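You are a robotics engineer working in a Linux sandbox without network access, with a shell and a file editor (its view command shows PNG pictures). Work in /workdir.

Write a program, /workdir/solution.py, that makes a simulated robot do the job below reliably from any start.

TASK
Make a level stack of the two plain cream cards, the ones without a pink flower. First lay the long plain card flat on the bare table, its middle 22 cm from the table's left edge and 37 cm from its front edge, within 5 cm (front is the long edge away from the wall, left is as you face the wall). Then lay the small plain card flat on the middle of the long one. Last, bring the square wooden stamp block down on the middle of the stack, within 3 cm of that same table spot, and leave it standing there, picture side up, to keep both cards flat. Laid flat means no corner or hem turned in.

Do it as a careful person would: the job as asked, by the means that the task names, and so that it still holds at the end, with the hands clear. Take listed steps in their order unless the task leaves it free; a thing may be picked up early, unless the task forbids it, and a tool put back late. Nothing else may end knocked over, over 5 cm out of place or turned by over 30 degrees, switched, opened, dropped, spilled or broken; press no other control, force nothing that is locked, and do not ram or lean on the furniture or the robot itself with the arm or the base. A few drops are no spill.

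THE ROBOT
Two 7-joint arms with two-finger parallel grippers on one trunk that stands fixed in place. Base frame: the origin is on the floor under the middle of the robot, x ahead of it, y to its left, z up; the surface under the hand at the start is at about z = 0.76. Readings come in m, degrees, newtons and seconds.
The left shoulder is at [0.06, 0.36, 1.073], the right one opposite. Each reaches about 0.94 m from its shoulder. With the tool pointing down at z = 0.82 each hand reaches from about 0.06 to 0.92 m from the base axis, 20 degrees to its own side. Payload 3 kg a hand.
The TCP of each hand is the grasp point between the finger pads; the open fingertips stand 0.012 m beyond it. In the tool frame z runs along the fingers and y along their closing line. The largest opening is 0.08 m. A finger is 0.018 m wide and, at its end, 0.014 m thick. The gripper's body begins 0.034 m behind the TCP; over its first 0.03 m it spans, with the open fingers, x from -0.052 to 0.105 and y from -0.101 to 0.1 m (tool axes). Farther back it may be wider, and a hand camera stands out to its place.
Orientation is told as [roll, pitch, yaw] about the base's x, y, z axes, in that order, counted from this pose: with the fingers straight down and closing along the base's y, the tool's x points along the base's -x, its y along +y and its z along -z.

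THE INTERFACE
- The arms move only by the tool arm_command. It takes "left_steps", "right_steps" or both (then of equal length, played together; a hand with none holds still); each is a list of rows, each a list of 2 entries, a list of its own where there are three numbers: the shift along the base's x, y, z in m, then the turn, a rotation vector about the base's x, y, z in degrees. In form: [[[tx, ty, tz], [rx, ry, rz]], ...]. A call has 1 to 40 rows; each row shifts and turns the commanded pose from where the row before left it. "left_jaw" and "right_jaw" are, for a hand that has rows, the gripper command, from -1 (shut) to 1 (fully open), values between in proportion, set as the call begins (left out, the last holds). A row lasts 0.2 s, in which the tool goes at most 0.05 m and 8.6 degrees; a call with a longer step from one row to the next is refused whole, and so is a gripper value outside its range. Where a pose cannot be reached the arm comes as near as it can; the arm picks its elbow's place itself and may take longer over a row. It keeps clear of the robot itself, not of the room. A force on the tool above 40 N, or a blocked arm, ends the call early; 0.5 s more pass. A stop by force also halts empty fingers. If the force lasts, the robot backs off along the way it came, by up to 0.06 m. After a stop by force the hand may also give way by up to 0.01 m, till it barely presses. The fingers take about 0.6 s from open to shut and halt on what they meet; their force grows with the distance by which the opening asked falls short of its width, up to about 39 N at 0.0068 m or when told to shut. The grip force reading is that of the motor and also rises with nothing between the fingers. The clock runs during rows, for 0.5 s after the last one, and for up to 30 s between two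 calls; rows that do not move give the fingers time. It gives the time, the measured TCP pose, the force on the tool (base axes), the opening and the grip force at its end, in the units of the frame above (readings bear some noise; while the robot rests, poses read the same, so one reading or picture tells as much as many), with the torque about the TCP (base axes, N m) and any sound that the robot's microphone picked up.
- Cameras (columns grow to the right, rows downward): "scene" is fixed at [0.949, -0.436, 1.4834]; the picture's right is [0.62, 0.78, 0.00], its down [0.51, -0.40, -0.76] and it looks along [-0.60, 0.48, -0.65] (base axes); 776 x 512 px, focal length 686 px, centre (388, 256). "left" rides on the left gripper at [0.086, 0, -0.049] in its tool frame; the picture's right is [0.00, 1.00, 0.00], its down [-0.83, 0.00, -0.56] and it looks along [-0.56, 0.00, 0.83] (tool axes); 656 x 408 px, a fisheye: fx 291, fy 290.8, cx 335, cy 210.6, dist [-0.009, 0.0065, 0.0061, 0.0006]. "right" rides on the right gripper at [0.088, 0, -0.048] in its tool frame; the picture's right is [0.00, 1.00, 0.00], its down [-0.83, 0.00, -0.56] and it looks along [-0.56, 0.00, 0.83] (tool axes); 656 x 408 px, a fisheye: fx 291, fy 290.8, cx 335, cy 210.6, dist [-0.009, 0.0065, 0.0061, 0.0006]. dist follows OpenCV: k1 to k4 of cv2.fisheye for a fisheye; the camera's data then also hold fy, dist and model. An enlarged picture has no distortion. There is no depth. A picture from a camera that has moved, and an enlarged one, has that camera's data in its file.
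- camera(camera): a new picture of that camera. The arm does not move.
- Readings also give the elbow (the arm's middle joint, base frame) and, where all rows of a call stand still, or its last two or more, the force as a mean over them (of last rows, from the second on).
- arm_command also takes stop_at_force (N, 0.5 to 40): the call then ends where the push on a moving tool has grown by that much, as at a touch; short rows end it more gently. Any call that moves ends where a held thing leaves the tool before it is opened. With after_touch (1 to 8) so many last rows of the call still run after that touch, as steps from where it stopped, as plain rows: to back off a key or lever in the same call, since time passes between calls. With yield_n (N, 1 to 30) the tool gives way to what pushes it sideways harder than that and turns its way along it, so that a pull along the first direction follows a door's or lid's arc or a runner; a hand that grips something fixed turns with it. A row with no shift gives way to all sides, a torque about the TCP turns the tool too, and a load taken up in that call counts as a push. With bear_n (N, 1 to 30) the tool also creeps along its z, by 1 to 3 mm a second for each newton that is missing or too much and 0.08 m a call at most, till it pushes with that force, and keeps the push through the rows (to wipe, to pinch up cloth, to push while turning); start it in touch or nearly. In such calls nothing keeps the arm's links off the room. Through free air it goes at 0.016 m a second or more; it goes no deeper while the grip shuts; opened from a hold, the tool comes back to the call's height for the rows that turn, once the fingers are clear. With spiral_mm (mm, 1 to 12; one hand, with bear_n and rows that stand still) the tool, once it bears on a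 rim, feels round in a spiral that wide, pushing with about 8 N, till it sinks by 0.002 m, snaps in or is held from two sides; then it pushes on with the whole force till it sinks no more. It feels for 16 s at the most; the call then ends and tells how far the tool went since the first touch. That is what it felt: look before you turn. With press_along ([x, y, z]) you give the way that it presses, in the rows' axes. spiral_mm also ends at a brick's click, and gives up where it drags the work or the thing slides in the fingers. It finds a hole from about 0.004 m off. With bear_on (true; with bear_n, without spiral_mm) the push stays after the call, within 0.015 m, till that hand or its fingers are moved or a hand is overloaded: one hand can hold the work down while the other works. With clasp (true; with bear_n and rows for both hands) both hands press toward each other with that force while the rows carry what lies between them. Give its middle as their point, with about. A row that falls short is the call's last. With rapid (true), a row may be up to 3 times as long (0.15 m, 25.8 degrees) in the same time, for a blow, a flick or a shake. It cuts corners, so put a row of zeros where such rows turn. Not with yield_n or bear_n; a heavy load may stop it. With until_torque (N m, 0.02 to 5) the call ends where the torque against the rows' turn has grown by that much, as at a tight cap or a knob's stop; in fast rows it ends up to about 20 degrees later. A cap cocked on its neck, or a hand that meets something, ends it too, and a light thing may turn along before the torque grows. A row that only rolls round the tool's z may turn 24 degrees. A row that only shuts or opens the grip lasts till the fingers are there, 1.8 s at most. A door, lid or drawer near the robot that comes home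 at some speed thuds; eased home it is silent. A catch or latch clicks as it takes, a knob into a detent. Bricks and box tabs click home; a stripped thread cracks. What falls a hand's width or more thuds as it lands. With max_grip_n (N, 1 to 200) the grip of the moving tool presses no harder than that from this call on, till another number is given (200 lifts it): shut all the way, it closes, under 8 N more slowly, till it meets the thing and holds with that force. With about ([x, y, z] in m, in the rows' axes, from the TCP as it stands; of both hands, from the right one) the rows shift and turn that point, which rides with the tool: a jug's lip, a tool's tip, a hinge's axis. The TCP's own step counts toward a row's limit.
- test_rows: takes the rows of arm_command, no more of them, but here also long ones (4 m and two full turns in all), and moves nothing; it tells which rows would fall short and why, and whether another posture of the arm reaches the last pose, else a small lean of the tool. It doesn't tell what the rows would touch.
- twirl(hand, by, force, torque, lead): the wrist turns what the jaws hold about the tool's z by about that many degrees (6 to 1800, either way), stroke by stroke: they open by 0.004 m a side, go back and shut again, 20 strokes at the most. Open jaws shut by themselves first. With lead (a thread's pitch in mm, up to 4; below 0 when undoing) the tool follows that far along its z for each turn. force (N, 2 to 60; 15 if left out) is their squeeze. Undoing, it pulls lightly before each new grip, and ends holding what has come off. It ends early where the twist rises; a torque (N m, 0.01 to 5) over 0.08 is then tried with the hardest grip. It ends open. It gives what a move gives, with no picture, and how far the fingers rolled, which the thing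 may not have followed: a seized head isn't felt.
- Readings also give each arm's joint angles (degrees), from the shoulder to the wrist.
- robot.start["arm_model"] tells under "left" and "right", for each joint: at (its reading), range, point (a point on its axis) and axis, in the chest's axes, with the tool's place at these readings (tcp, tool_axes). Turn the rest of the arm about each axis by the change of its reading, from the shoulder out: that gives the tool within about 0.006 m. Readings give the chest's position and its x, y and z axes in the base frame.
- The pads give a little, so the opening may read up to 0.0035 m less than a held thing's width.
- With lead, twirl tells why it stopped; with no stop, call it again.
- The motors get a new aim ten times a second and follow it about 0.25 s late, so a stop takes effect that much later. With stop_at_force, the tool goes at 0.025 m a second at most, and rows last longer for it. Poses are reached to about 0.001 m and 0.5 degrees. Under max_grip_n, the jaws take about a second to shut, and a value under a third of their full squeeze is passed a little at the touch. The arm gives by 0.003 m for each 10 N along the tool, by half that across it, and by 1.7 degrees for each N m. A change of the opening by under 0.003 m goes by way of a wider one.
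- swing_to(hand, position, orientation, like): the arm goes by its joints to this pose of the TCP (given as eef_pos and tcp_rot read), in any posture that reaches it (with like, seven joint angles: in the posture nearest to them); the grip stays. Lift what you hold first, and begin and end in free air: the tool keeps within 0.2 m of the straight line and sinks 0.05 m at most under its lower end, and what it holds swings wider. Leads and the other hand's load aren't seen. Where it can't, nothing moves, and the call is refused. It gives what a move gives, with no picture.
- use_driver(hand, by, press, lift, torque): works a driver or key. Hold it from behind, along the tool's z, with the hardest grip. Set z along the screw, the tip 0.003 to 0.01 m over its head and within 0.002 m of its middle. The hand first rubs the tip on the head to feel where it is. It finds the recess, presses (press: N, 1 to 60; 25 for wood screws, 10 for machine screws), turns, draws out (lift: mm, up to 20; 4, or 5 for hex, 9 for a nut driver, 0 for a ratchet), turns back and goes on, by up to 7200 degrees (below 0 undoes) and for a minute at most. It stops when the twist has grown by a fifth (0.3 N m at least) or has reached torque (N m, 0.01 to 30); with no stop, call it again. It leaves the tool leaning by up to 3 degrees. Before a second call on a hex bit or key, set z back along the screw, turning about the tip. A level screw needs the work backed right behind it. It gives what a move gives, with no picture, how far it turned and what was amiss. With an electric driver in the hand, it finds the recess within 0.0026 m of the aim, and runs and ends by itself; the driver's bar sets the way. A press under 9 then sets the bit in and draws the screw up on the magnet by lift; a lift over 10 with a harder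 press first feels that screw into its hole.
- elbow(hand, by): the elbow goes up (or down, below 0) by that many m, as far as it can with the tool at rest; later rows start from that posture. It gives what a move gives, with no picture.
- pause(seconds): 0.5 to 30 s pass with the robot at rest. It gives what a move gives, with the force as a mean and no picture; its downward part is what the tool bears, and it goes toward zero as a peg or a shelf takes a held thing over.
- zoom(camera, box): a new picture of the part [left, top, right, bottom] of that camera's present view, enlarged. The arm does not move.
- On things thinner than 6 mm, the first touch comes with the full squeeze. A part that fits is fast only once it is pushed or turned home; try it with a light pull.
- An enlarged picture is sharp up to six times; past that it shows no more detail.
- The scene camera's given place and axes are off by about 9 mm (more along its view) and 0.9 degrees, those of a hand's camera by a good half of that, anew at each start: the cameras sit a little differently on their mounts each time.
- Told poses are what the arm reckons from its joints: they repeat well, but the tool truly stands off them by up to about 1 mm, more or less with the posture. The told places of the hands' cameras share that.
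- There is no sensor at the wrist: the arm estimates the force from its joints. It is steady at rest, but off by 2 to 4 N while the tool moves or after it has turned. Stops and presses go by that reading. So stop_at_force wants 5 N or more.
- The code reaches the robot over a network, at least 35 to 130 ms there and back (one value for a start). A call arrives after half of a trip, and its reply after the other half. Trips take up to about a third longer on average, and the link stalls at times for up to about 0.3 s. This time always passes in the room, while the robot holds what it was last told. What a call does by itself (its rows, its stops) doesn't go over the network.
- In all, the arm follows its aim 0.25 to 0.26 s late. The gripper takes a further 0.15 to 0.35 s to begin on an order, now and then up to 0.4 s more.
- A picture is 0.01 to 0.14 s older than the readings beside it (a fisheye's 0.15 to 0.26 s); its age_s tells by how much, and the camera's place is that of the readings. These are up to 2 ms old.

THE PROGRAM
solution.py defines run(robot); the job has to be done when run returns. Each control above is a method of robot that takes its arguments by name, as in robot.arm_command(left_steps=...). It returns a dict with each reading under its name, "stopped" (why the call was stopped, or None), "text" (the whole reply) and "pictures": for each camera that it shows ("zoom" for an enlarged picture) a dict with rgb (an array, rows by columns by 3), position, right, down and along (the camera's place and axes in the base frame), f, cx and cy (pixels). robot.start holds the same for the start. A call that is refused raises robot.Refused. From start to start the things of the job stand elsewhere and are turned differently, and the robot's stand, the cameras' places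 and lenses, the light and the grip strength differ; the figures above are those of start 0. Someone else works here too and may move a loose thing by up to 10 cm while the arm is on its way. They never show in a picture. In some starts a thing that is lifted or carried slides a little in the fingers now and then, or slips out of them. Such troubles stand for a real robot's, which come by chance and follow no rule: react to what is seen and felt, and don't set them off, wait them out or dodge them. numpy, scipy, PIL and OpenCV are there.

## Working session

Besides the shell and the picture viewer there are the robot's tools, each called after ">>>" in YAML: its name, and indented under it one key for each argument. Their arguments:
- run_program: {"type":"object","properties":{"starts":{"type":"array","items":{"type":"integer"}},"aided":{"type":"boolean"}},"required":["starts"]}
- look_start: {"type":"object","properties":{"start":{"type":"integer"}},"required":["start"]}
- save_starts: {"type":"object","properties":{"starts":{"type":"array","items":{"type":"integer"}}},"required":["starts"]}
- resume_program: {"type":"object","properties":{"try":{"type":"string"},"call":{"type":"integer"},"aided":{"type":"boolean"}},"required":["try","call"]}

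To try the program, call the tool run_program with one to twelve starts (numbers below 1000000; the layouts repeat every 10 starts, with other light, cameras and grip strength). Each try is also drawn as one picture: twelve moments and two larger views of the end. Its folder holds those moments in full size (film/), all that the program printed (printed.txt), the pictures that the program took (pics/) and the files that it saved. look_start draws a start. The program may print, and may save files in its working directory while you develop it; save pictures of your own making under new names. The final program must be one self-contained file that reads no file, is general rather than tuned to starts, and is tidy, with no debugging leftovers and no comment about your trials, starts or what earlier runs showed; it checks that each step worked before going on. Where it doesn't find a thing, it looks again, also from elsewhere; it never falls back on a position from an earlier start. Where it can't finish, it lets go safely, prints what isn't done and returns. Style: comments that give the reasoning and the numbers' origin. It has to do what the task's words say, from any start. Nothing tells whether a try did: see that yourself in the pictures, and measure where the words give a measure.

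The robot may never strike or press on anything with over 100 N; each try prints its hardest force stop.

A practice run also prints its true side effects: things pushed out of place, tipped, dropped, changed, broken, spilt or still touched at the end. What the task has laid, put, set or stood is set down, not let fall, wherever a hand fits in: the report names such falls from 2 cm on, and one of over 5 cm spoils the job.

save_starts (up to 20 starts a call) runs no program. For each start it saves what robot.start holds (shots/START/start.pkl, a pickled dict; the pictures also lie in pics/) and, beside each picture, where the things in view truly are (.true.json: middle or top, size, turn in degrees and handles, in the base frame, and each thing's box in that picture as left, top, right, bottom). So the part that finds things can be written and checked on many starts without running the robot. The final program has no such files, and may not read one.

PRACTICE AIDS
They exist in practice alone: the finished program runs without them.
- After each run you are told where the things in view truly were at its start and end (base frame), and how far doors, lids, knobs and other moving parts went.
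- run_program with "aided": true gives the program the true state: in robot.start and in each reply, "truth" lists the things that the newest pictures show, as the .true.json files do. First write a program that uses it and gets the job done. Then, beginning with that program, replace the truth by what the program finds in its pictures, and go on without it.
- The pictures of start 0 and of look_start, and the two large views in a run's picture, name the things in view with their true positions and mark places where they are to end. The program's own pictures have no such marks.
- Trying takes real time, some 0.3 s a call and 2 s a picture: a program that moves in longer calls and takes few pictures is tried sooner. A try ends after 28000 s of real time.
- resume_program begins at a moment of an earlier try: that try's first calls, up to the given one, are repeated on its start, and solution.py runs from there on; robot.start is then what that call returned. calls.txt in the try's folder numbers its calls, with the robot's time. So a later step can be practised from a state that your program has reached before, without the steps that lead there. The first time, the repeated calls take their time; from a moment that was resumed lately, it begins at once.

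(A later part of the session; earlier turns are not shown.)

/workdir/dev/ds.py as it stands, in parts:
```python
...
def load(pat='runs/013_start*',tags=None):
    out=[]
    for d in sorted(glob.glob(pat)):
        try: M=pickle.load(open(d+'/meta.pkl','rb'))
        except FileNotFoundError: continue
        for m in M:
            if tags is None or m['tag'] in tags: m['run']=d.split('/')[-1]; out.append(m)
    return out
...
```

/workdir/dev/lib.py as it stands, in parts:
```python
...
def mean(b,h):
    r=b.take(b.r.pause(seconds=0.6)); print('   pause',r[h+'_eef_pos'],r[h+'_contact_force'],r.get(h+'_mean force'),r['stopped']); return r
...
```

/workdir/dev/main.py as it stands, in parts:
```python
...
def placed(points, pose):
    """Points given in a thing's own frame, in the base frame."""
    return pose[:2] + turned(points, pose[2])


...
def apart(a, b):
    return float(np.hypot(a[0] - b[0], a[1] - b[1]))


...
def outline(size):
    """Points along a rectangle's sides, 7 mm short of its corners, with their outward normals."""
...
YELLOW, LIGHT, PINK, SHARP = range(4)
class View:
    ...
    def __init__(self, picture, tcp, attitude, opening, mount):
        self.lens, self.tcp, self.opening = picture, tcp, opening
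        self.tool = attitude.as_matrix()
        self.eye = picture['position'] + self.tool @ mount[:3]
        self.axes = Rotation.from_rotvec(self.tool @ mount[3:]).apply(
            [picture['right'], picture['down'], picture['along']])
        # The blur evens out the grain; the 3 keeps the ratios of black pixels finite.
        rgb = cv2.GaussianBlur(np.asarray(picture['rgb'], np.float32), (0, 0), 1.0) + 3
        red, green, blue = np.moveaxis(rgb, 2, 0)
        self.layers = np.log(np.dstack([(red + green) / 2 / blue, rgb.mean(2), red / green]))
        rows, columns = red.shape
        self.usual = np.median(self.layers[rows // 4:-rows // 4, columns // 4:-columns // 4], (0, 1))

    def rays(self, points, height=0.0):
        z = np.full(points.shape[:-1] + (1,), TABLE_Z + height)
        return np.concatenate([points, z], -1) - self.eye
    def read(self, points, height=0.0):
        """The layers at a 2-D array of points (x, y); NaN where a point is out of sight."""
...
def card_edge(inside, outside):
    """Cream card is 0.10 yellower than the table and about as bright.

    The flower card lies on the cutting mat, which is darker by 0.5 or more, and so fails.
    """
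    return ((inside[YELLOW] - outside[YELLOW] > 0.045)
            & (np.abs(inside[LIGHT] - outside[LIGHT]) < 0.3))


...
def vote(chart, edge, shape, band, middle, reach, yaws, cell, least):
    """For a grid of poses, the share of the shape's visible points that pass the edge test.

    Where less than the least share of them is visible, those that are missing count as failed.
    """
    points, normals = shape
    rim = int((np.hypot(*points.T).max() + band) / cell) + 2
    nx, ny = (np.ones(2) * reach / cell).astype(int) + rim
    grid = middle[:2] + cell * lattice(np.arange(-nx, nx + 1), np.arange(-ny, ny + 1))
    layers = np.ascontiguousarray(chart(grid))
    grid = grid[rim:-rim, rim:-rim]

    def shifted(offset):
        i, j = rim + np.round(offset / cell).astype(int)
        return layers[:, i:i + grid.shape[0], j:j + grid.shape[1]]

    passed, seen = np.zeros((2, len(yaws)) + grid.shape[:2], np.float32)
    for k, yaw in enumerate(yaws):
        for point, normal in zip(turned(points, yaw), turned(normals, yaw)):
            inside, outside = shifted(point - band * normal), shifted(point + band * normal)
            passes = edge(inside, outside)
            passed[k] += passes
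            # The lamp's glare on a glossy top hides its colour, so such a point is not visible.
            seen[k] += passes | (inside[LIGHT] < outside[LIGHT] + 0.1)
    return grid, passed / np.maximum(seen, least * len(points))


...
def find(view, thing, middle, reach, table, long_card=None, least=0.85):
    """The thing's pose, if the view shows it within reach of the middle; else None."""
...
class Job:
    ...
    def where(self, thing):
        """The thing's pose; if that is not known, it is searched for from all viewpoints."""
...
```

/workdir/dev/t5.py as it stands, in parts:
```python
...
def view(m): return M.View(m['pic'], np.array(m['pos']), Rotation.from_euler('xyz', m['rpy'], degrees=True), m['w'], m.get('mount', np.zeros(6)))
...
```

```bash
cd /workdir && sed -n '/^  #4[0-9] /,$p' runs/020_start23/log.txt | grep -v "^  #[0-9]* camera" | sed -e 's/ stopped in row/ @/' -e 's/(left hand): //; s/(right hand): //' -e 's/the force on the tool changed.*/touch/' | cut -c1-150 | sed -n 8,125p
```

```text
  #45 t=78.2 r n=3 p=[0.3554, -0.3698, 0.8087] r=[-0.1, 15.7, 34.0] F=[-1.6, -0.3, 1.6] w=0.0799 g=0.1 
  #47 t=79.3 r n=2 p=[0.3557, -0.3698, 0.8217] r=[-0.1, 15.6, 34.0] F=[-0.4, -0.2, 0.9] w=0.0799 g=0.0 
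  #48 t=80.5 r n=3 p=[0.355, -0.3698, 0.8803] r=[0.0, 20.0, 34.1] F=[-0.8, 0.8, -0.5] w=0.0799 g=0.1 
      SEE ok stamp reach=0.13 s=1.00 p=[  0.297  -0.31  -53.532] err=[-5.2 -1.1  1.5] 
STEP move_stamp [0.57631655 0.08345131 0.3379889 ]
  #50 t=83.1 r n=7 p=[0.3801, -0.5941, 1.0002] r=[0.2, 20.0, 0.0] F=[-0.4, -0.8, 1.8] w=0.0799 g=0.1 
  #51 t=88.2 l n=22 p=[0.2969, -0.3091, 0.8789] r=[-0.3, 0.1, 36.2] F=[-0.7, -1.7, -0.9] w=0.0799 g=0.1 
      SEE ok stamp reach=0.13 s=0.96 p=[ 0.3   -0.309 35.093] err=[-1.7  0.1  0.1] 
  #53 t=89.8 l n=3 p=[0.3013, -0.3082, 0.8072] r=[0.2, 0.0, 35.3] F=[-0.3, -1.0, -2.3] w=0.0799 g=0.1 
      SEE ok stamp reach=0.01 s=0.78 p=[ 0.299 -0.308 39.388] err=[-2.7  0.5  4.4] 
  #55 t=91.9 l n=7 p=[0.3007, -0.3097, 0.7771] r=[0.1, 0.0, 35.2] F=[0.6, 0.3, 0.7] w=0.0799 g=0.1 
  #56 t=94.1 l n=6 p=[0.3007, -0.31, 0.7773] r=[-0.3, 0.2, 35.2] F=[0.5, 0.1, 1.5] w=0.0475 g=39.5 
  #57 t=95.6 l n=5 p=[0.3007, -0.3094, 0.7963] r=[-0.3, 0.2, 35.2] F=[-0.4, -1.2, 0.6] w=0.0475 g=40.2 
  #58 t=97.3 l n=24 p=[0.3469, -0.2432, 0.7959] r=[-0.9, 0.3, 29.1] F=[-0.5, 0.4, 1.6] w=0.0374 g=0.1 @ 6 the force on the tool passed its limit at 40
  #59 t=99.1 l n=4 p=[0.3472, -0.243, 0.7958] r=[-0.8, 0.2, 29.1] F=[-0.2, 1.2, 1.2] w=0.0796 g=0.0 
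  #60 t=100.2 l n=3 p=[0.3465, -0.2429, 0.8219] r=[-0.8, 0.2, 29.2] F=[0.0, -0.1, 0.3] w=0.0796 g=0.0 
  #61 t=101.7 l n=4 p=[0.3474, -0.2432, 0.8801] r=[0.1, 20.0, 29.2] F=[0.3, -0.8, -0.1] w=0.0796 g=0.1 
      SEE ok stamp reach=0.13 s=1.00 p=[ 0.332 -0.261 30.848] err=[-2.1  1.5 -0.2] 
STEP move_stamp [0.57631655 0.08345131 0.3379889 ]
  #63 t=103.7 l n=4 p=[0.3319, -0.2615, 0.881] r=[0.0, -0.2, 30.8] F=[-0.8, 0.2, 0.7] w=0.0796 g=0.0 
      SEE ok stamp reach=0.13 s=0.91 p=[ 0.332 -0.262 30.084] err=[-1.6  1.3 -0.9] 
  #65 t=105.3 l n=3 p=[0.3323, -0.2621, 0.8062] r=[0.2, 0.1, 29.9] F=[-0.4, 0.6, 2.2] w=0.0796 g=0.0 
      SEE ok stamp reach=0.01 s=0.83 p=[  0.332  -0.261 -49.994] err=[-2.   2.4  9. ] 
  #67 t=107.4 l n=6 p=[0.3327, -0.2606, 0.7771] r=[0.2, 0.1, 30.4] F=[-0.2, -1.1, 0.6] w=0.0796 g=0.0 
  #68 t=109.5 l n=6 p=[0.3324, -0.2611, 0.7773] r=[0.1, 0.1, 30.4] F=[0.1, -0.4, 0.6] w=0.0475 g=39.6 
  #69 t=111.7 l n=5 p=[0.3319, -0.261, 0.7965] r=[0.1, 0.1, 30.4] F=[-0.3, 0.9, -0.3] w=0.0466 g=40.1 
  #70 t=116.6 l n=22 p=[0.5765, 0.0839, 0.7961] r=[-0.1, -0.1, 0.1] F=[0.7, -0.6, -0.4] w=0.0466 g=39.7 
  #71 t=118.3 l n=27 p=[0.5768, 0.0844, 0.7937] r=[0.0, -0.1, 0.2] F=[-0.4, 1.0, 1.2] w=0.0466 g=40.2 @ 5 touch
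  #72 t=119.8 l n=24 p=[0.5771, 0.083, 0.7933] r=[0.0, -0.1, 0.2] F=[0.3, -0.8, 0.5] w=0.0466 g=40.1 @ 5 touch
  #73 t=121.6 l n=4 p=[0.5767, 0.0845, 0.7924] r=[0.0, -0.1, 0.2] F=[0.6, -0.4, -0.9] w=0.0797 g=0.0 
  #74 t=122.7 l n=3 p=[0.576, 0.0849, 0.8227] r=[0.0, -0.2, 0.2] F=[-1.1, -0.3, -1.3] w=0.0797 g=0.0 
  #75 t=124.1 l n=4 p=[0.5775, 0.0837, 0.8802] r=[-0.3, 19.9, 0.0] F=[0.4, -0.5, 0.6] w=0.0797 g=0.0 
      SEE ok stamp reach=0.13 s=1.00 p=[ 0.575  0.086 -0.299] err=[-1.6  1.8 -0.3] 
      SEE ok long card reach=0.13 s=1.00 p=[0.58  0.12  2.236] err=[-0.9  1.4 -0. ] 
      SEE ok small card reach=0.13 s=0.97 p=[0.579 0.122 2.281] err=[-1.1  2.6  0.6] 
STEP lay_long
  #77 t=125.9 l n=4 p=[0.5603, 0.1194, 0.8795] r=[0.2, 0.0, 2.5] F=[-0.3, -0.4, -0.6] w=0.0797 g=0.0 
      SEE ok stamp reach=0.13 s=1.00 p=[ 0.576  0.085 -0.774] err=[-0.6  1.  -0.8] 
      SEE ok long card reach=0.13 s=1.00 p=[0.581 0.12  1.931] err=[ 0.   1.5 -0.3] 
      SEE ok small card reach=0.13 s=1.00 p=[0.579 0.12  0.127] err=[-0.7  0.7 -1.6] 
STEP move_stamp None
  #79 t=127.8 l n=2 p=[0.5758, 0.0846, 0.8801] r=[0.1, 0.1, -0.8] F=[-0.3, -0.1, -1.3] w=0.0797 g=0.0 
      SEE ok stamp reach=0.13 s=1.00 p=[ 0.576  0.086 -0.372] err=[-0.8  2.4 -0.4] 
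      SEE ok long card reach=0.13 s=1.00 p=[0.583 0.12  2.026] err=[ 2.4  1.6 -0.2] 
      SEE ok small card reach=0.13 s=0.97 p=[0.579 0.122 1.56 ] err=[-0.7  2.4 -0.2] 
  #81 t=129.3 l n=3 p=[0.5763, 0.0868, 0.8069] r=[-0.2, -0.2, -0.7] F=[-0.9, 0.5, -0.3] w=0.0797 g=0.0 
      SEE ok stamp reach=0.01 s=1.00 p=[ 0.576  0.087 -1.77 ] err=[-1.   2.7 -1.8] 
  #83 t=131.2 l n=6 p=[0.576, 0.0859, 0.7772] r=[-0.1, -0.1, -0.2] F=[0.8, -0.5, 0.0] w=0.0797 g=0.0 
  #84 t=133.4 l n=6 p=[0.5761, 0.0858, 0.7773] r=[-0.1, -0.1, -0.2] F=[0.7, -0.5, -0.1] w=0.0475 g=39.5 
  #85 t=135.0 l n=5 p=[0.5758, 0.0864, 0.7957] r=[-0.1, -0.1, -0.2] F=[-1.0, 0.3, -1.6] w=0.0468 g=36.1 
  #86 t=136.9 l n=9 p=[0.4729, 0.0881, 0.7967] r=[0.0, 0.1, -0.1] F=[0.3, -1.7, -0.4] w=0.0 g=31.1 @ 7 the held thing left the tool; the commanded pos
  #87 t=139.1 l n=4 p=[0.4732, 0.0885, 0.7964] r=[0.1, 0.1, -0.1] F=[-0.6, -1.8, -0.4] w=0.0799 g=0.1 
  #88 t=140.2 l n=3 p=[0.4727, 0.0886, 0.8215] r=[0.1, 0.1, -0.1] F=[1.3, -1.1, -1.2] w=0.0799 g=0.0 
  #89 t=141.6 l n=4 p=[0.4739, 0.0883, 0.8802] r=[-0.3, 19.9, -0.3] F=[-0.8, -1.3, -0.8] w=0.0799 g=0.1 
      SEE ok stamp reach=0.13 s=0.87 p=[0.531 0.084 0.616] err=[-1.2  2.3 -1.4] 
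      SEE ok long card reach=0.13 s=0.84 p=[0.579 0.12  2.252] err=[-1.7  1.7  0.3] 
      SEE ok small card reach=0.13 s=0.97 p=[0.579 0.123 1.646] err=[ 0.   2.5 -0.1] 
STEP lay_long
  #91 t=143.5 l n=4 p=[0.5585, 0.1201, 0.8808] r=[0.2, 0.1, 2.6] F=[0.1, -2.0, -0.1] w=0.0799 g=0.0 
      SEE ok stamp reach=0.13 s=0.95 p=[0.531 0.084 1.762] err=[-0.6  1.9 -0.2] 
      SEE ok long card reach=0.13 s=1.00 p=[0.581 0.121 1.867] err=[ 0.2  2.2 -0.1] 
      SEE ok small card reach=0.13 s=1.00 p=[0.579 0.122 0.301] err=[-0.5  1.6 -1.4] 
STEP move_stamp None
  #93 t=145.4 l n=3 p=[0.5317, 0.0838, 0.8796] r=[0.2, -0.3, 1.7] F=[0.9, -1.8, 1.0] w=0.0799 g=0.2 
      SEE ok stamp reach=0.13 s=1.00 p=[ 0.53   0.084 -0.045] err=[-2.3  2.  -2. ] 
      SEE ok long card reach=0.13 s=1.00 p=[0.579 0.12  1.836] err=[-1.7  1.2 -0.2] 
      SEE ok small card reach=0.13 s=0.97 p=[0.577 0.122 0.894] err=[-1.8  1.8 -0.8] 
  #95 t=147.1 l n=3 p=[0.5288, 0.0844, 0.8067] r=[-0.2, 0.3, -0.2] F=[0.6, -0.1, 0.1] w=0.0799 g=0.0 
      SEE ok stamp reach=0.01 s=1.00 p=[ 0.531  0.084 -0.63 ] err=[-0.8  2.2 -2.6] 
  #97 t=149.0 l n=6 p=[0.5297, 0.0834, 0.7772] r=[-0.1, -0.1, -0.2] F=[0.8, 0.1, -0.1] w=0.0799 g=0.1 
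  #98 t=151.2 l n=6 p=[0.5297, 0.0834, 0.7772] r=[-0.1, -0.1, 0.1] F=[0.8, -1.6, 0.6] w=0.0475 g=40.0 
  #99 t=152.8 l n=5 p=[0.5297, 0.0839, 0.7963] r=[-0.1, -0.1, 0.1] F=[0.1, -2.0, -2.1] w=0.0475 g=39.3 
  #100 t=154.7 l n=7 p=[0.4092, 0.0909, 0.797] r=[-0.2, -0.2, 0.1] F=[0.2, -1.6, -1.0] w=0.0475 g=38.9 
  #101 t=159.7 l n=28 p=[0.41, 0.0911, 0.7767] r=[-0.1, -0.1, 0.1] F=[-0.9, 1.4, 0.5] w=0.0475 g=39.4 @ 22 touch
  #102 t=161.5 l n=4 p=[0.41, 0.0911, 0.7767] r=[-0.1, -0.1, 0.1] F=[-0.6, 0.9, 0.2] w=0.0796 g=0.0 
  #103 t=162.8 l n=4 p=[0.4097, 0.0904, 0.8217] r=[-0.2, -0.1, 0.1] F=[0.8, 0.1, -2.0] w=0.0796 g=0.0 
  #104 t=164.2 l n=4 p=[0.4093, 0.0909, 0.8806] r=[0.0, 19.8, -0.1] F=[0.7, 0.8, -0.4] w=0.0796 g=0.1 
      SEE ok stamp reach=0.13 s=1.00 p=[0.412 0.093 0.092] err=[-1.4  1.5  0.1] 
      SEE NO small card reach=0.13 s=0.67 p=[ 0.521  0.129 -3.053] err=[-58.1   9.   -4.8] 
STEP lay_long
  #106 t=166.3 l n=5 p=[0.5597, 0.1192, 0.8794] r=[0.2, 0.3, 1.9] F=[1.4, 2.0, -0.6] w=0.0796 g=0.0 
      SEE ok long card reach=0.13 s=1.00 p=[0.582 0.12  1.605] err=[ 1.1  1.  -0.3] 
      SEE ok small card reach=0.13 s=1.00 p=[0.58  0.121 0.082] err=[ 0.1  0.5 -1.6] 
  #108 t=168.0 l n=2 p=[0.5817, 0.1204, 0.8067] r=[-0.1, 0.0, 1.8] F=[0.2, 0.9, -0.3] w=0.0497 g=0.0 
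  #109 t=169.8 l n=6 p=[0.5814, 0.1198, 0.7772] r=[-0.1, 0.0, 1.4] F=[-0.8, -1.3, 1.0] w=0.0497 g=0.0 
  #110 t=171.8 l n=22 p=[0.5813, 0.1198, 0.7746] r=[-0.1, 0.0, 1.4] F=[0.2, -0.3, -0.3] w=0.0497 g=0.0 @ 7 touch
  #111 t=173.3 l n=18 p=[0.5814, 0.1197, 0.7746] r=[-0.1, 0.0, 1.4] F=[0.2, 0.4, 0.5] w=0.0497 g=0.0 @ 4 touch
      SEE ok long card reach=0.01 s=0.83 p=[0.58  0.121 1.542] err=[-0.3  2.5 -0.3] 
  #113 t=175.5 l n=7 p=[0.5814, 0.1197, 0.7744] r=[0.0, 0.0, 1.4] F=[-1.2, 1.7, 5.0] w=0.0497 g=0.1 
  #114 t=177.1 l n=5 p=[0.5797, 0.0809, 0.7743] r=[0.1, -0.3, 0.1] F=[-0.4, 2.6, 3.1] w=0.0495 g=0.0 
  #115 t=178.4 l n=4 p=[0.5789, 0.0809, 0.8198] r=[0.1, -0.3, 0.1] F=[-0.5, -0.7, -0.6] w=0.0497 g=0.1 
  #116 t=179.8 l n=4 p=[0.5806, 0.0802, 0.8799] r=[0.1, 20.2, -0.1] F=[0.5, 0.3, -1.4] w=0.0796 g=0.1 
      SEE ok long card reach=0.13 s=1.00 p=[0.578 0.082 0.364] err=[-1.3  1.7 -0.3] 
      SEE ok small card reach=0.13 s=1.00 p=[ 0.576  0.084 -0.234] err=[-1.8  1.5 -0.2] 
STEP move_stamp [ 0.57696281  0.08273353 -0.23351972]
  #118 t=181.9 l n=5 p=[0.4113, 0.0933, 0.8802] r=[-0.2, -0.2, 0.0] F=[-1.7, 1.2, -0.4] w=0.0796 g=0.0 
      SEE ok stamp reach=0.13 s=1.00 p=[0.412 0.093 0.206] err=[-1.1  2.4  0.2] 
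      SEE NO long card reach=0.13 s=0.68 p=[0.536 0.08  0.275] err=[-43.3   0.2  -0.4] 
      SEE NO small card reach=0.13 s=0.68 p=[ 0.535  0.085 -5.934] err=[-42.1   2.8  -5.9] 
  #120 t=183.4 l n=3 p=[0.4119, 0.093, 0.8063] r=[0.1, 0.2, 0.3] F=[0.1, 1.4, 0.7] w=0.0796 g=0.0 
      SEE ok stamp reach=0.01 s=1.00 p=[ 0.41   0.093 -0.118] err=[-3.1  2.2 -0.1] 
  #122 t=185.5 l n=6 p=[0.4122, 0.0932, 0.7772] r=[0.1, 0.2, 0.3] F=[-1.0, 0.6, -0.7] w=0.0796 g=0.1 
  #123 t=187.8 l n=6 p=[0.4122, 0.0933, 0.7774] r=[0.0, 0.2, 0.3] F=[-1.1, 1.3, -0.9] w=0.0475 g=39.1 
  #124 t=189.4 l n=5 p=[0.4121, 0.0936, 0.7968] r=[0.1, 0.2, 0.3] F=[-0.1, -0.6, -2.6] w=0.0475 g=39.9 
  #125 t=192.5 l n=9 p=[0.5765, 0.0831, 0.7969] r=[-0.1, -0.1, -0.4] F=[-0.8, -0.9, -1.2] w=0.0 g=27.5 @ 9 the held thing left the tool; the commanded
  #126 t=194.6 l n=4 p=[0.5765, 0.0832, 0.797] r=[-0.1, -0.1, -0.4] F=[-0.8, -0.4, -1.3] w=0.0796 g=0.1 
  #127 t=195.8 l n=3 p=[0.5769, 0.0831, 0.8218] r=[-0.1, 0.0, -0.4] F=[-0.8, 0.1, -2.2] w=0.0796 g=0.1 
  #128 t=197.2 l n=4 p=[0.577, 0.0831, 0.8807] r=[-0.2, 19.9, -0.5] F=[-0.4, -2.3, -3.1] w=0.0796 g=0.2 
      SEE ok stamp reach=0.13 s=1.00 p=[0.551 0.081 0.56 ] err=[-0.5  2.8  1.6] 
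      SEE ok long card reach=0.13 s=1.00 p=[0.586 0.077 1.933] err=[-0.6  1.2 -0.2] 
      SEE ok small card reach=0.13 s=0.88 p=[ 0.572  0.08  -2.198] err=[-13.1   2.9  -3.3] 
STEP lay_small
  #130 t=199.1 l n=4 p=[0.5511, 0.0807, 0.8797] r=[0.1, 0.2, -2.0] F=[-0.8, 0.9, -1.1] w=0.0796 g=0.2 
      SEE ok stamp reach=0.13 s=0.88 p=[ 0.551  0.082 -1.204] err=[-0.   3.6 -0.2] 
      SEE ok long card reach=0.13 s=1.00 p=[0.586 0.077 1.798] err=[-0.5  1.5 -0.3] 
      SEE ok small card reach=0.13 s=0.92 p=[ 0.585  0.081 -4.12 ] err=[ 0.1  3.7 -5.3] 
STEP move_stamp None
  #132 t=200.5 l n=2 p=[0.5508, 0.0818, 0.8799] r=[0.3, -0.2, -1.5] F=[-0.3, 1.8, -1.6] w=0.0796 g=0.0 
```

View /workdir/runs/020_start23/film.png

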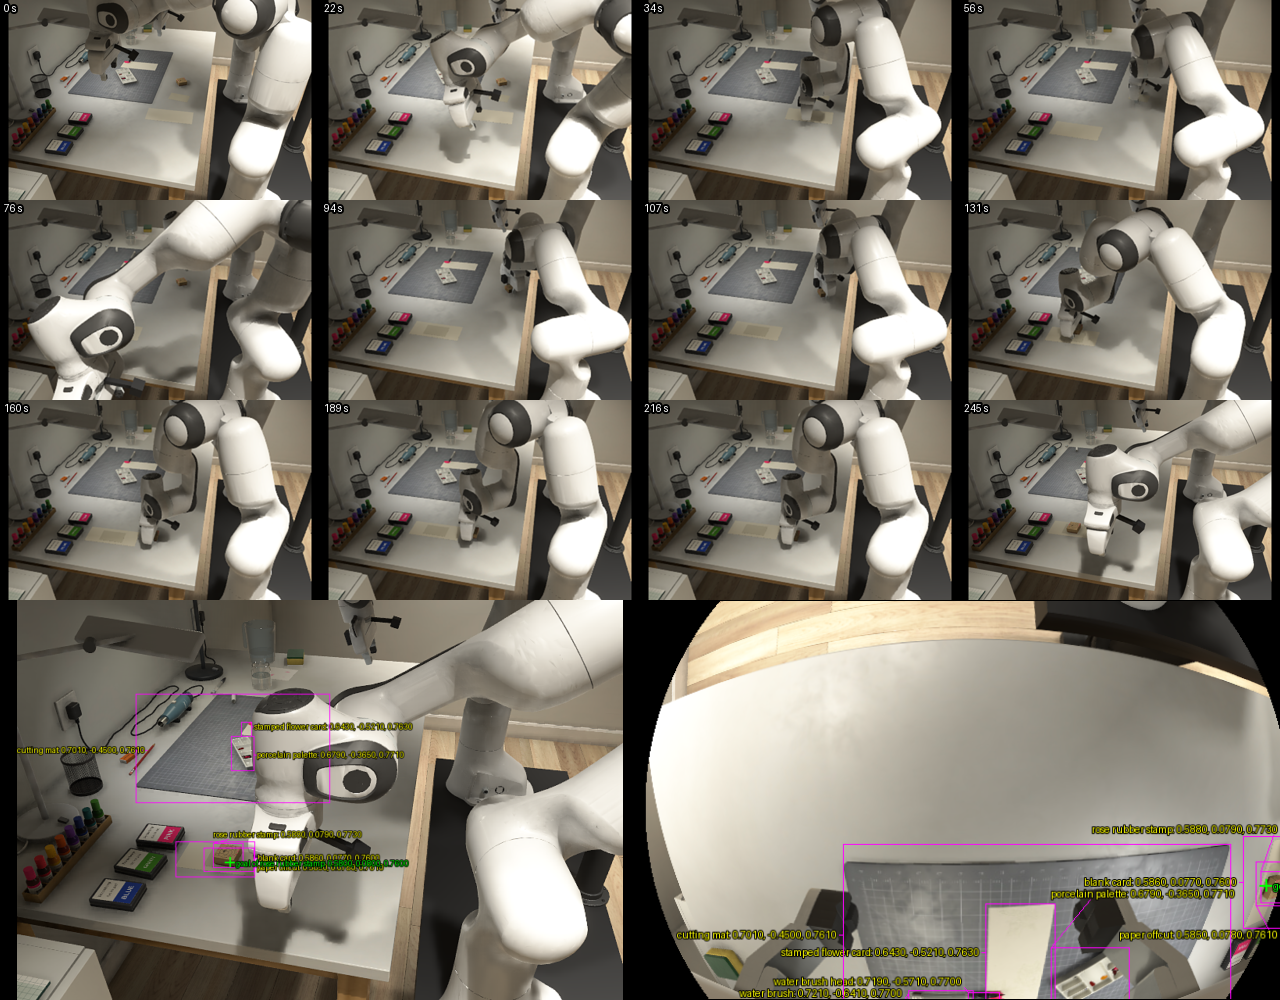

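```bash
cd /workdir; sed -n '1,/STEP lay_small/p' runs/020_start20/log.txt | grep -v "^  #[0-9]* t=" | cut -c1-130 | paste -sd' ' | sed 's/  */ /g; s/ #/\n#/g' | head -30; python - <<'E'
import pickle, numpy as np, cv2,sys
sys.path.insert(0,'dev')
import t5
M=pickle.load(open('runs/020_start20/meta.pkl','rb'))
ims=[]
for m in M:
    if m['n'] in (13,17,19):
        v=t5.view(m); y=np.clip((v.layers[...,0]-v.usual[0])*800+128,0,255).astype('u1')
        ims.append(np.hstack([np.asarray(m['pic']['rgb'],np.uint8),np.dstack([y]*3)]))
cv2.imwrite('/tmp/m.png',cv2.resize(np.vstack(ims),None,fx=.8,fy=.8,interpolation=cv2.INTER_AREA)[...,::-1])
E
```

```text
#2 camera right STEP measure_table
#5 camera left TABLE [ 0.214 0.401 -0.2 ] 0.98 [ 3.3 -0.2] SEE ok stamp reach=0.35 s=1.00 p=[ 0.283 -0.388 18.219] err=[-0. -0.1 0.2] SEE ok long card reach=0.35 s=0.79 p=[0.365 0.01 1.552] err=[ -4.9 -19.7 -0.4] BAD SEE ok small card reach=0.35 s=1.00 p=[ 0.348 -0.14 -6.874] err=[ -1.8 -10.5 0. ] STEP calibrate
#7 camera left SEE ok long card reach=0.13 s=0.76 p=[0.371 0.034 1.706] err=[ 0.8 4.7 -0.3]
#9 camera left SEE NO long card reach=0.13 s=0.62 p=[0.375 0.029 1.978] err=[ 4.9 -0.3 -0. ] MISS
#11 camera left SEE ok long card reach=0.13 s=0.88 p=[0.373 0.033 2.073] err=[3. 3.3 0.1]
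#13 camera left SEE ok long card reach=0.13 s=0.81 p=[0.375 0.033 1.993] err=[ 4.6 3.5 -0. ] MOUNT [-4.48 -2.88 1.09 0.23 -0.22 0.06] 3 STEP measure_table
#15 camera left TABLE [ 0.213 0.401 -0.319] 0.96 [ 1.9 -1.1] STEP lay_long
#17 camera left SEE NO long card reach=0.13 s=0.64 p=[0.373 0.031 2.17 ] err=[2.7 1.5 0.2] MISS SEE NO long card reach=0.01 s=0.64 p=[0.373 0.031 2.201] err=[2.8 1.5 0.2] MISS
#19 camera left SEE NO long card reach=0.13 s=0.61 p=[0.372 0.031 2.215] err=[1.7 1.3 0.2] MISS SEE NO long card reach=0.01 s=0.61 p=[0.372 0.031 2.23 ] err=[1.7 1.3 0.2] MISS
#21 camera left SEE NO long card reach=0.35 s=0.64 p=[0.371 0.032 2.076] err=[1. 2.6 0.1] MISS
#23 camera left SEE NO long card reach=0.35 s=0.71 p=[0.372 0.031 2.106] err=[1.5 1.2 0.1] MISS
#25 camera left
#27 camera left SEE ok long card reach=0.35 s=0.95 p=[0.372 0.032 1.942] err=[ 2.1 1.8 -0.1] STEP lay_long
#29 camera left SEE ok long card reach=0.13 s=0.81 p=[0.372 0.031 1.987] err=[ 1.7 1.6 -0. ]
#33 camera left SEE ok long card reach=0.01 s=0.81 p=[0.372 0.03 2.201] err=[2.2 0.2 0.2]
#38 camera left SEE ok long card reach=0.13 s=1.00 p=[ 0.581 0.18 -0.471] err=[1. 2.4 0.2] SEE NO small card reach=0.13 s=0.61 p=[ 0.639 0.193 -0.276] err=[288.8 323.1 6.6] STEP lay_small
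```

View /tmp/m.png

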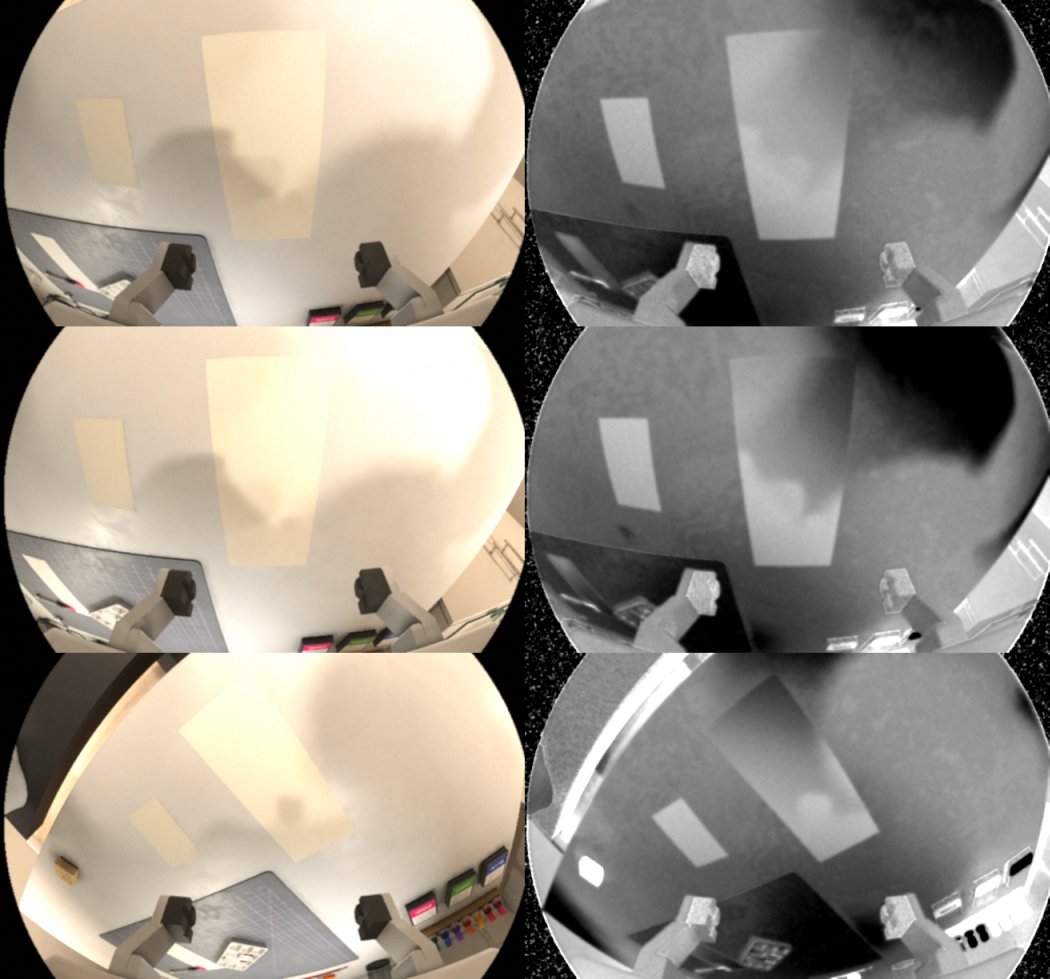

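```bash
cd /workdir && cat > dev/t7.py <<'E'
import sys; sys.path.insert(0,'dev')
import numpy as np, main as M, ds, t5, cv2
D=ds.load('runs/0[12][0367]_start*'); seen=set(); T=[];N=[]
for m in D:
    if 'mount' not in m: continue
    key=(m['run'],m['hand'],tuple(np.round(m['pos'],2)),round(m['rpy'][1]/5))
    if key in seen or m['w']<0.07: continue
    seen.add(key); v=t5.view(m)
    v2=t5.view(m); v2.layers=cv2.GaussianBlur(np.asarray(m['pic']['rgb'],np.float32),(0,0),1.0)
    for n,th in (('blank card',M.LONG),('paper offcut',M.SMALL)):
        p=t5.tp(m,n)
        if p is None or M.apart(p,m['pos'])>0.2: continue
        if n=='paper offcut' and M.apart(p,t5.tp(m,'blank card'))<0.1: continue
        pts,nr=M.outline(th.size)
        g=M.placed(pts[:,None]+np.array([-1,1,3])[:,None]*0.007*nr[:,None],p)
        L=v.read(g); C=v2.read(g); ok=np.isfinite(L[0]).all(1)
        T.append(np.c_[L[0,:,0]-L[0,:,1],L[1,:,0]-L[1,:,1],L[0,:,1]-L[0,:,2],np.exp(L[1,:,0])-3,C[:,:,0].T,C[:,:,1].T][ok])
T=np.vstack(T); print(len(T))
for lo,hi in ((0,100),(100,180),(180,200),(200,210),(210,220),(220,225),(225,230),(230,235),(235,240),(240,245),(245,256)):
    k=(T[:,3]>=lo)&(T[:,3]<hi)
    if k.sum(): print(lo,hi,k.sum(),'dy',np.percentile(T[k,0],[5,25,50,95]).round(3),'dl',np.percentile(T[k,1],[5,50,95]).round(3),'null',np.percentile(T[k,2],[5,50,95]).round(3),'rgb',np.median(T[k,4:],0).round())
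E
python dev/t7.py
```

```text
8200
0 100 242 dy [-0.016  0.061  0.098  0.158] dl [-0.491 -0.039  0.424] null [-0.029  0.016  0.092] rgb [93. 83. 67. 90. 86. 71.]
100 180 5921 dy [0.016 0.078 0.089 0.11 ] dl [-0.071  0.025  0.143] null [-0.012  0.002  0.049] rgb [166. 158. 137. 157. 153. 142.]
180 200 1313 dy [0.022 0.072 0.083 0.103] dl [-0.04   0.042  0.12 ] null [-0.009  0.002  0.033] rgb [204. 191. 166. 189. 182. 167.]
200 210 303 dy [0.017 0.07  0.079 0.107] dl [-0.033  0.058  0.121] null [-0.008  0.002  0.043] rgb [225. 209. 181. 205. 196. 180.]
210 220 198 dy [0.045 0.063 0.073 0.096] dl [-0.007  0.057  0.119] null [-0.009  0.001  0.016] rgb [238. 219. 186. 216. 204. 186.]
220 225 63 dy [0.021 0.058 0.069 0.088] dl [-0.014  0.053  0.103] null [-0.007  0.001  0.01 ] rgb [245. 227. 195. 228. 214. 193.]
225 230 61 dy [0.039 0.053 0.066 0.087] dl [-0.002  0.043  0.113] null [-0.011 -0.     0.008] rgb [253. 233. 197. 233. 219. 199.]
230 235 36 dy [0.023 0.034 0.051 0.088] dl [-0.025  0.027  0.105] null [-0.01   0.002  0.025] rgb [254. 239. 204. 242. 228. 206.]
235 240 33 dy [-0.005  0.007  0.02   0.066] dl [-0.007  0.012  0.084] null [-0.011  0.006  0.017] rgb [255. 246. 212. 251. 235. 212.]
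240 245 13 dy [-0.034 -0.018  0.006  0.04 ] dl [0.002 0.035 0.067] null [-0.014  0.004  0.018] rgb [255. 254. 220. 255. 239. 213.]
245 256 17 dy [-0.029 -0.027 -0.022  0.015] dl [-0.003  0.01   0.028] null [-0.024  0.011  0.033] rgb [254. 254. 230. 255. 253. 226.]
```

```bash
cd /workdir && cp dev/main.py dev/main_v1.py && python - <<'E'
s=open('dev/main.py').read()
s=s.replace("""        rgb = cv2.GaussianBlur(np.asarray(picture['rgb'], np.float32), (0, 0), 1.0) + 3
        red, green, blue = np.moveaxis(rgb, 2, 0)
        self.layers = np.log(np.dstack([(red + green) / 2 / blue, rgb.mean(2), red / green]))
        rows, columns = red.shape
        self.usual = np.median(self.layers[rows // 4:-rows // 4, columns // 4:-columns // 4], (0, 1))
""","""        rgb = cv2.GaussianBlur(np.asarray(picture['rgb'], np.float32), (0, 0), 1.0) + 3
        red, green, blue = np.moveaxis(rgb, 2, 0)
        middle = tuple(slice(n // 4, -n // 4) for n in red.shape)
        # In the lamp's warm light, red is the first to run out of range; green then stands in.
        red = np.where(red > 255, np.maximum(red, green * np.median((red / green)[middle])), red)
        self.layers = np.log(np.dstack([(red + green) / 2 / blue, (red + green + blue) / 3, red / green]))
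        self.usual = np.median(self.layers[middle], (0, 1))
""")
s=s.replace("""            # The lamp's glare on a glossy top hides its colour, so such a point is not visible.
            seen[k] += passes | (inside[LIGHT] < outside[LIGHT] + 0.1)
""","""            # Glare on a glossy top hides its colour, and so does overexposure.  A point that
            # fails where it is that bright is not visible.
            seen[k] += passes | (inside[LIGHT] < np.minimum(outside[LIGHT] + 0.1, np.log(240)))
""")
s=s.replace("(inside[YELLOW] - outside[YELLOW] > 0.045)","(inside[YELLOW] - outside[YELLOW] > 0.04)")
open('dev/main.py','w').write(s)
E
cat > dev/t8.py <<'E'
import sys; sys.path.insert(0,'dev')
import numpy as np, ds, t6
from multiprocessing import Pool
A,B=t6.A,t6.B
NM={'LONG':'blank card','SMALL':'paper offcut','STAMP':'rose rubber stamp'}
def sc(M,v,th,mid,reach,least,table,lc):
    last={}; m0=M.match
    def mm(*a,**k): last['r']=m0(*a,**k); return last['r']
    M.match=mm
    try: M.find(v,getattr(M,th),np.asarray(mid,float),reach,table,lc,least)
    finally: M.match=m0
    return last['r']
def one(m):
    g=m['truth'].get('table left side')
    if g is None or m['w']<0.07 or m['pos'][2]<0.85: return []
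    table=np.r_[g['top'][0]-.37,g['top'][1]+.22,0]; R=[]; V=[t6.view(M,m) for M in (A,B)]; lc=t6.tp(m,'blank card')
    for th,n in NM.items():
        p=t6.tp(m,n)
        if p is None: continue
        d=B.apart(p,m['pos']); out=[th,m['run'],m.get('n'),m['tag'],d]
        for M,v in zip((A,B),V):
            q,s=sc(M,v,th,np.r_[m['pos'][:2],0],0.13,0.85,table,lc); out+=[float(s),B.apart(q,p)*1000]
        R.append(out)
    return R
if __name__=='__main__':
    D=sum((ds.load(p) for p in sys.argv[1:]),[]); seen=set(); E=[]
    for m in D:
        key=(m['run'].split('_')[1],m['hand'],tuple(np.round(np.array(m['pos'])*50)),round(m['rpy'][1]/5),round(m['rpy'][2]/10))
        if key not in seen: seen.add(key); E.append(m)
    R=sum(Pool(2).map(one,E),[])
    for th in NM:
        near=[r for r in R if r[0]==th and r[4]<0.05]
        print(th,len(near),'true',np.percentile([r[5] for r in near],[0,5,25]).round(2),'->',np.percentile([r[7] for r in near],[0,5,25]).round(2), 'err95/max',np.percentile([r[8] for r in near],[95,100]).round(1))
        for r in sorted(near,key=lambda r:r[7])[:5]: print('   low',*r[1:4],np.round(r[4:],2))
        for r in sorted([r for r in R if r[0]==th and r[8]>12],key=lambda r:-r[7])[:5]: print('   false',*r[1:4],np.round(r[4:],2))
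E
time python dev/t8.py 'runs/01[67]_start*' 'runs/020_start*'
```

```text
LONG 93 true [0.61 0.87 1.  ] -> [0.76 0.99 1.  ] err95/max [10. 11.]
   low 020_start20 9 calibrate [0.02 0.61 4.88 0.76 4.87]
   low 020_start20 19 lay_long [0.02 0.61 2.17 0.84 2.74]
   low 020_start23 13 calibrate [0.02 0.88 6.25 0.9  6.76]
   low 020_start20 7 calibrate [0.04 0.76 4.82 0.92 4.73]
   low 016_start19 9 calibrate [0.03 0.88 9.84 0.98 6.7 ]
   false 020_start20 27 lay_long [ 0.19  0.72 17.72  0.72 17.32]
   false 020_start23 119 move_stamp [ 0.17  0.68 43.48  0.68 46.1 ]
   false 020_start23 146 move_stamp [ 0.18  0.66 53.52  0.65 54.14]
   false 020_start23 105 move_stamp [ 0.17  0.62 86.38  0.62 86.52]
   false 017_start13 28 lay_small [3.9000e-01 4.7000e-01 4.4651e+02 5.0000e-01 4.4626e+02]
SMALL 28 true [0.88 0.98 1.  ] -> [0.88 0.98 1.  ] err95/max [3.4 7.2]
   low 020_start23 131 lay_small [0.03 0.88 3.58 0.88 3.79]
   low 020_start23 80 move_stamp [0.04 0.97 2.59 0.97 2.59]
   low 016_start10 28 lay_small [0.02 1.   1.17 1.   1.21]
   low 016_start19 28 lay_small [0.02 1.   1.22 1.   1.24]
   low 017_start11 28 lay_small [0.02 1.   0.7  1.   0.69]
   false 016_start19 13 calibrate [1.6000e-01 7.1000e-01 1.9852e+02 7.1000e-01 1.9906e+02]
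   false 017_start18 13 calibrate [  0.16   0.71 149.37   0.71 149.49]
   false 020_start23 7 calibrate [1.5000e-01 6.8000e-01 1.9623e+02 7.1000e-01 1.9650e+02]
   false 020_start23 9 calibrate [  0.18   0.64 167.4    0.71 167.44]
   false 020_start23 13 calibrate [1.6000e-01 7.1000e-01 1.6419e+02 7.1000e-01 1.6402e+02]
STAMP 61 true [0.88 0.91 1.  ] -> [0.88 0.91 1.  ] err95/max [7.2 9.4]
   low 017_start18 61 move_stamp [0.   0.88 1.52 0.88 1.52]
   low 020_start23 131 lay_small [0.   0.88 3.44 0.88 3.44]
   low 020_start13 57 move_stamp [0.   0.9  1.11 0.9  1.11]
   low 020_start23 64 move_stamp [0.   0.91 2.06 0.91 2.06]
   low 017_start16 68 move_stamp [0.   0.96 0.54 0.96 0.54]
   false 017_start16 5 measure_table [6.3000e-01 5.2000e-01 6.1829e+02 5.2000e-01 6.1829e+02]
   false 020_start16 15 measure_table [6.3000e-01 5.0000e-01 6.3999e+02 5.0000e-01 6.3999e+02]
   false 020_start21 15 measure_table [4.5000e-01 4.5000e-01 4.7291e+02 4.5000e-01 4.7291e+02]
   false 017_start11 5 measure_table [4.5000e-01 4.4000e-01 4.7116e+02 4.4000e-01 4.7116e+02]
   false 017_start11 15 measure_table [4.4000e-01 4.4000e-01 4.7464e+02 4.4000e-01 4.7464e+02]
real	2m5.063s
user	3m52.732s
sys	0m1.900s
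```

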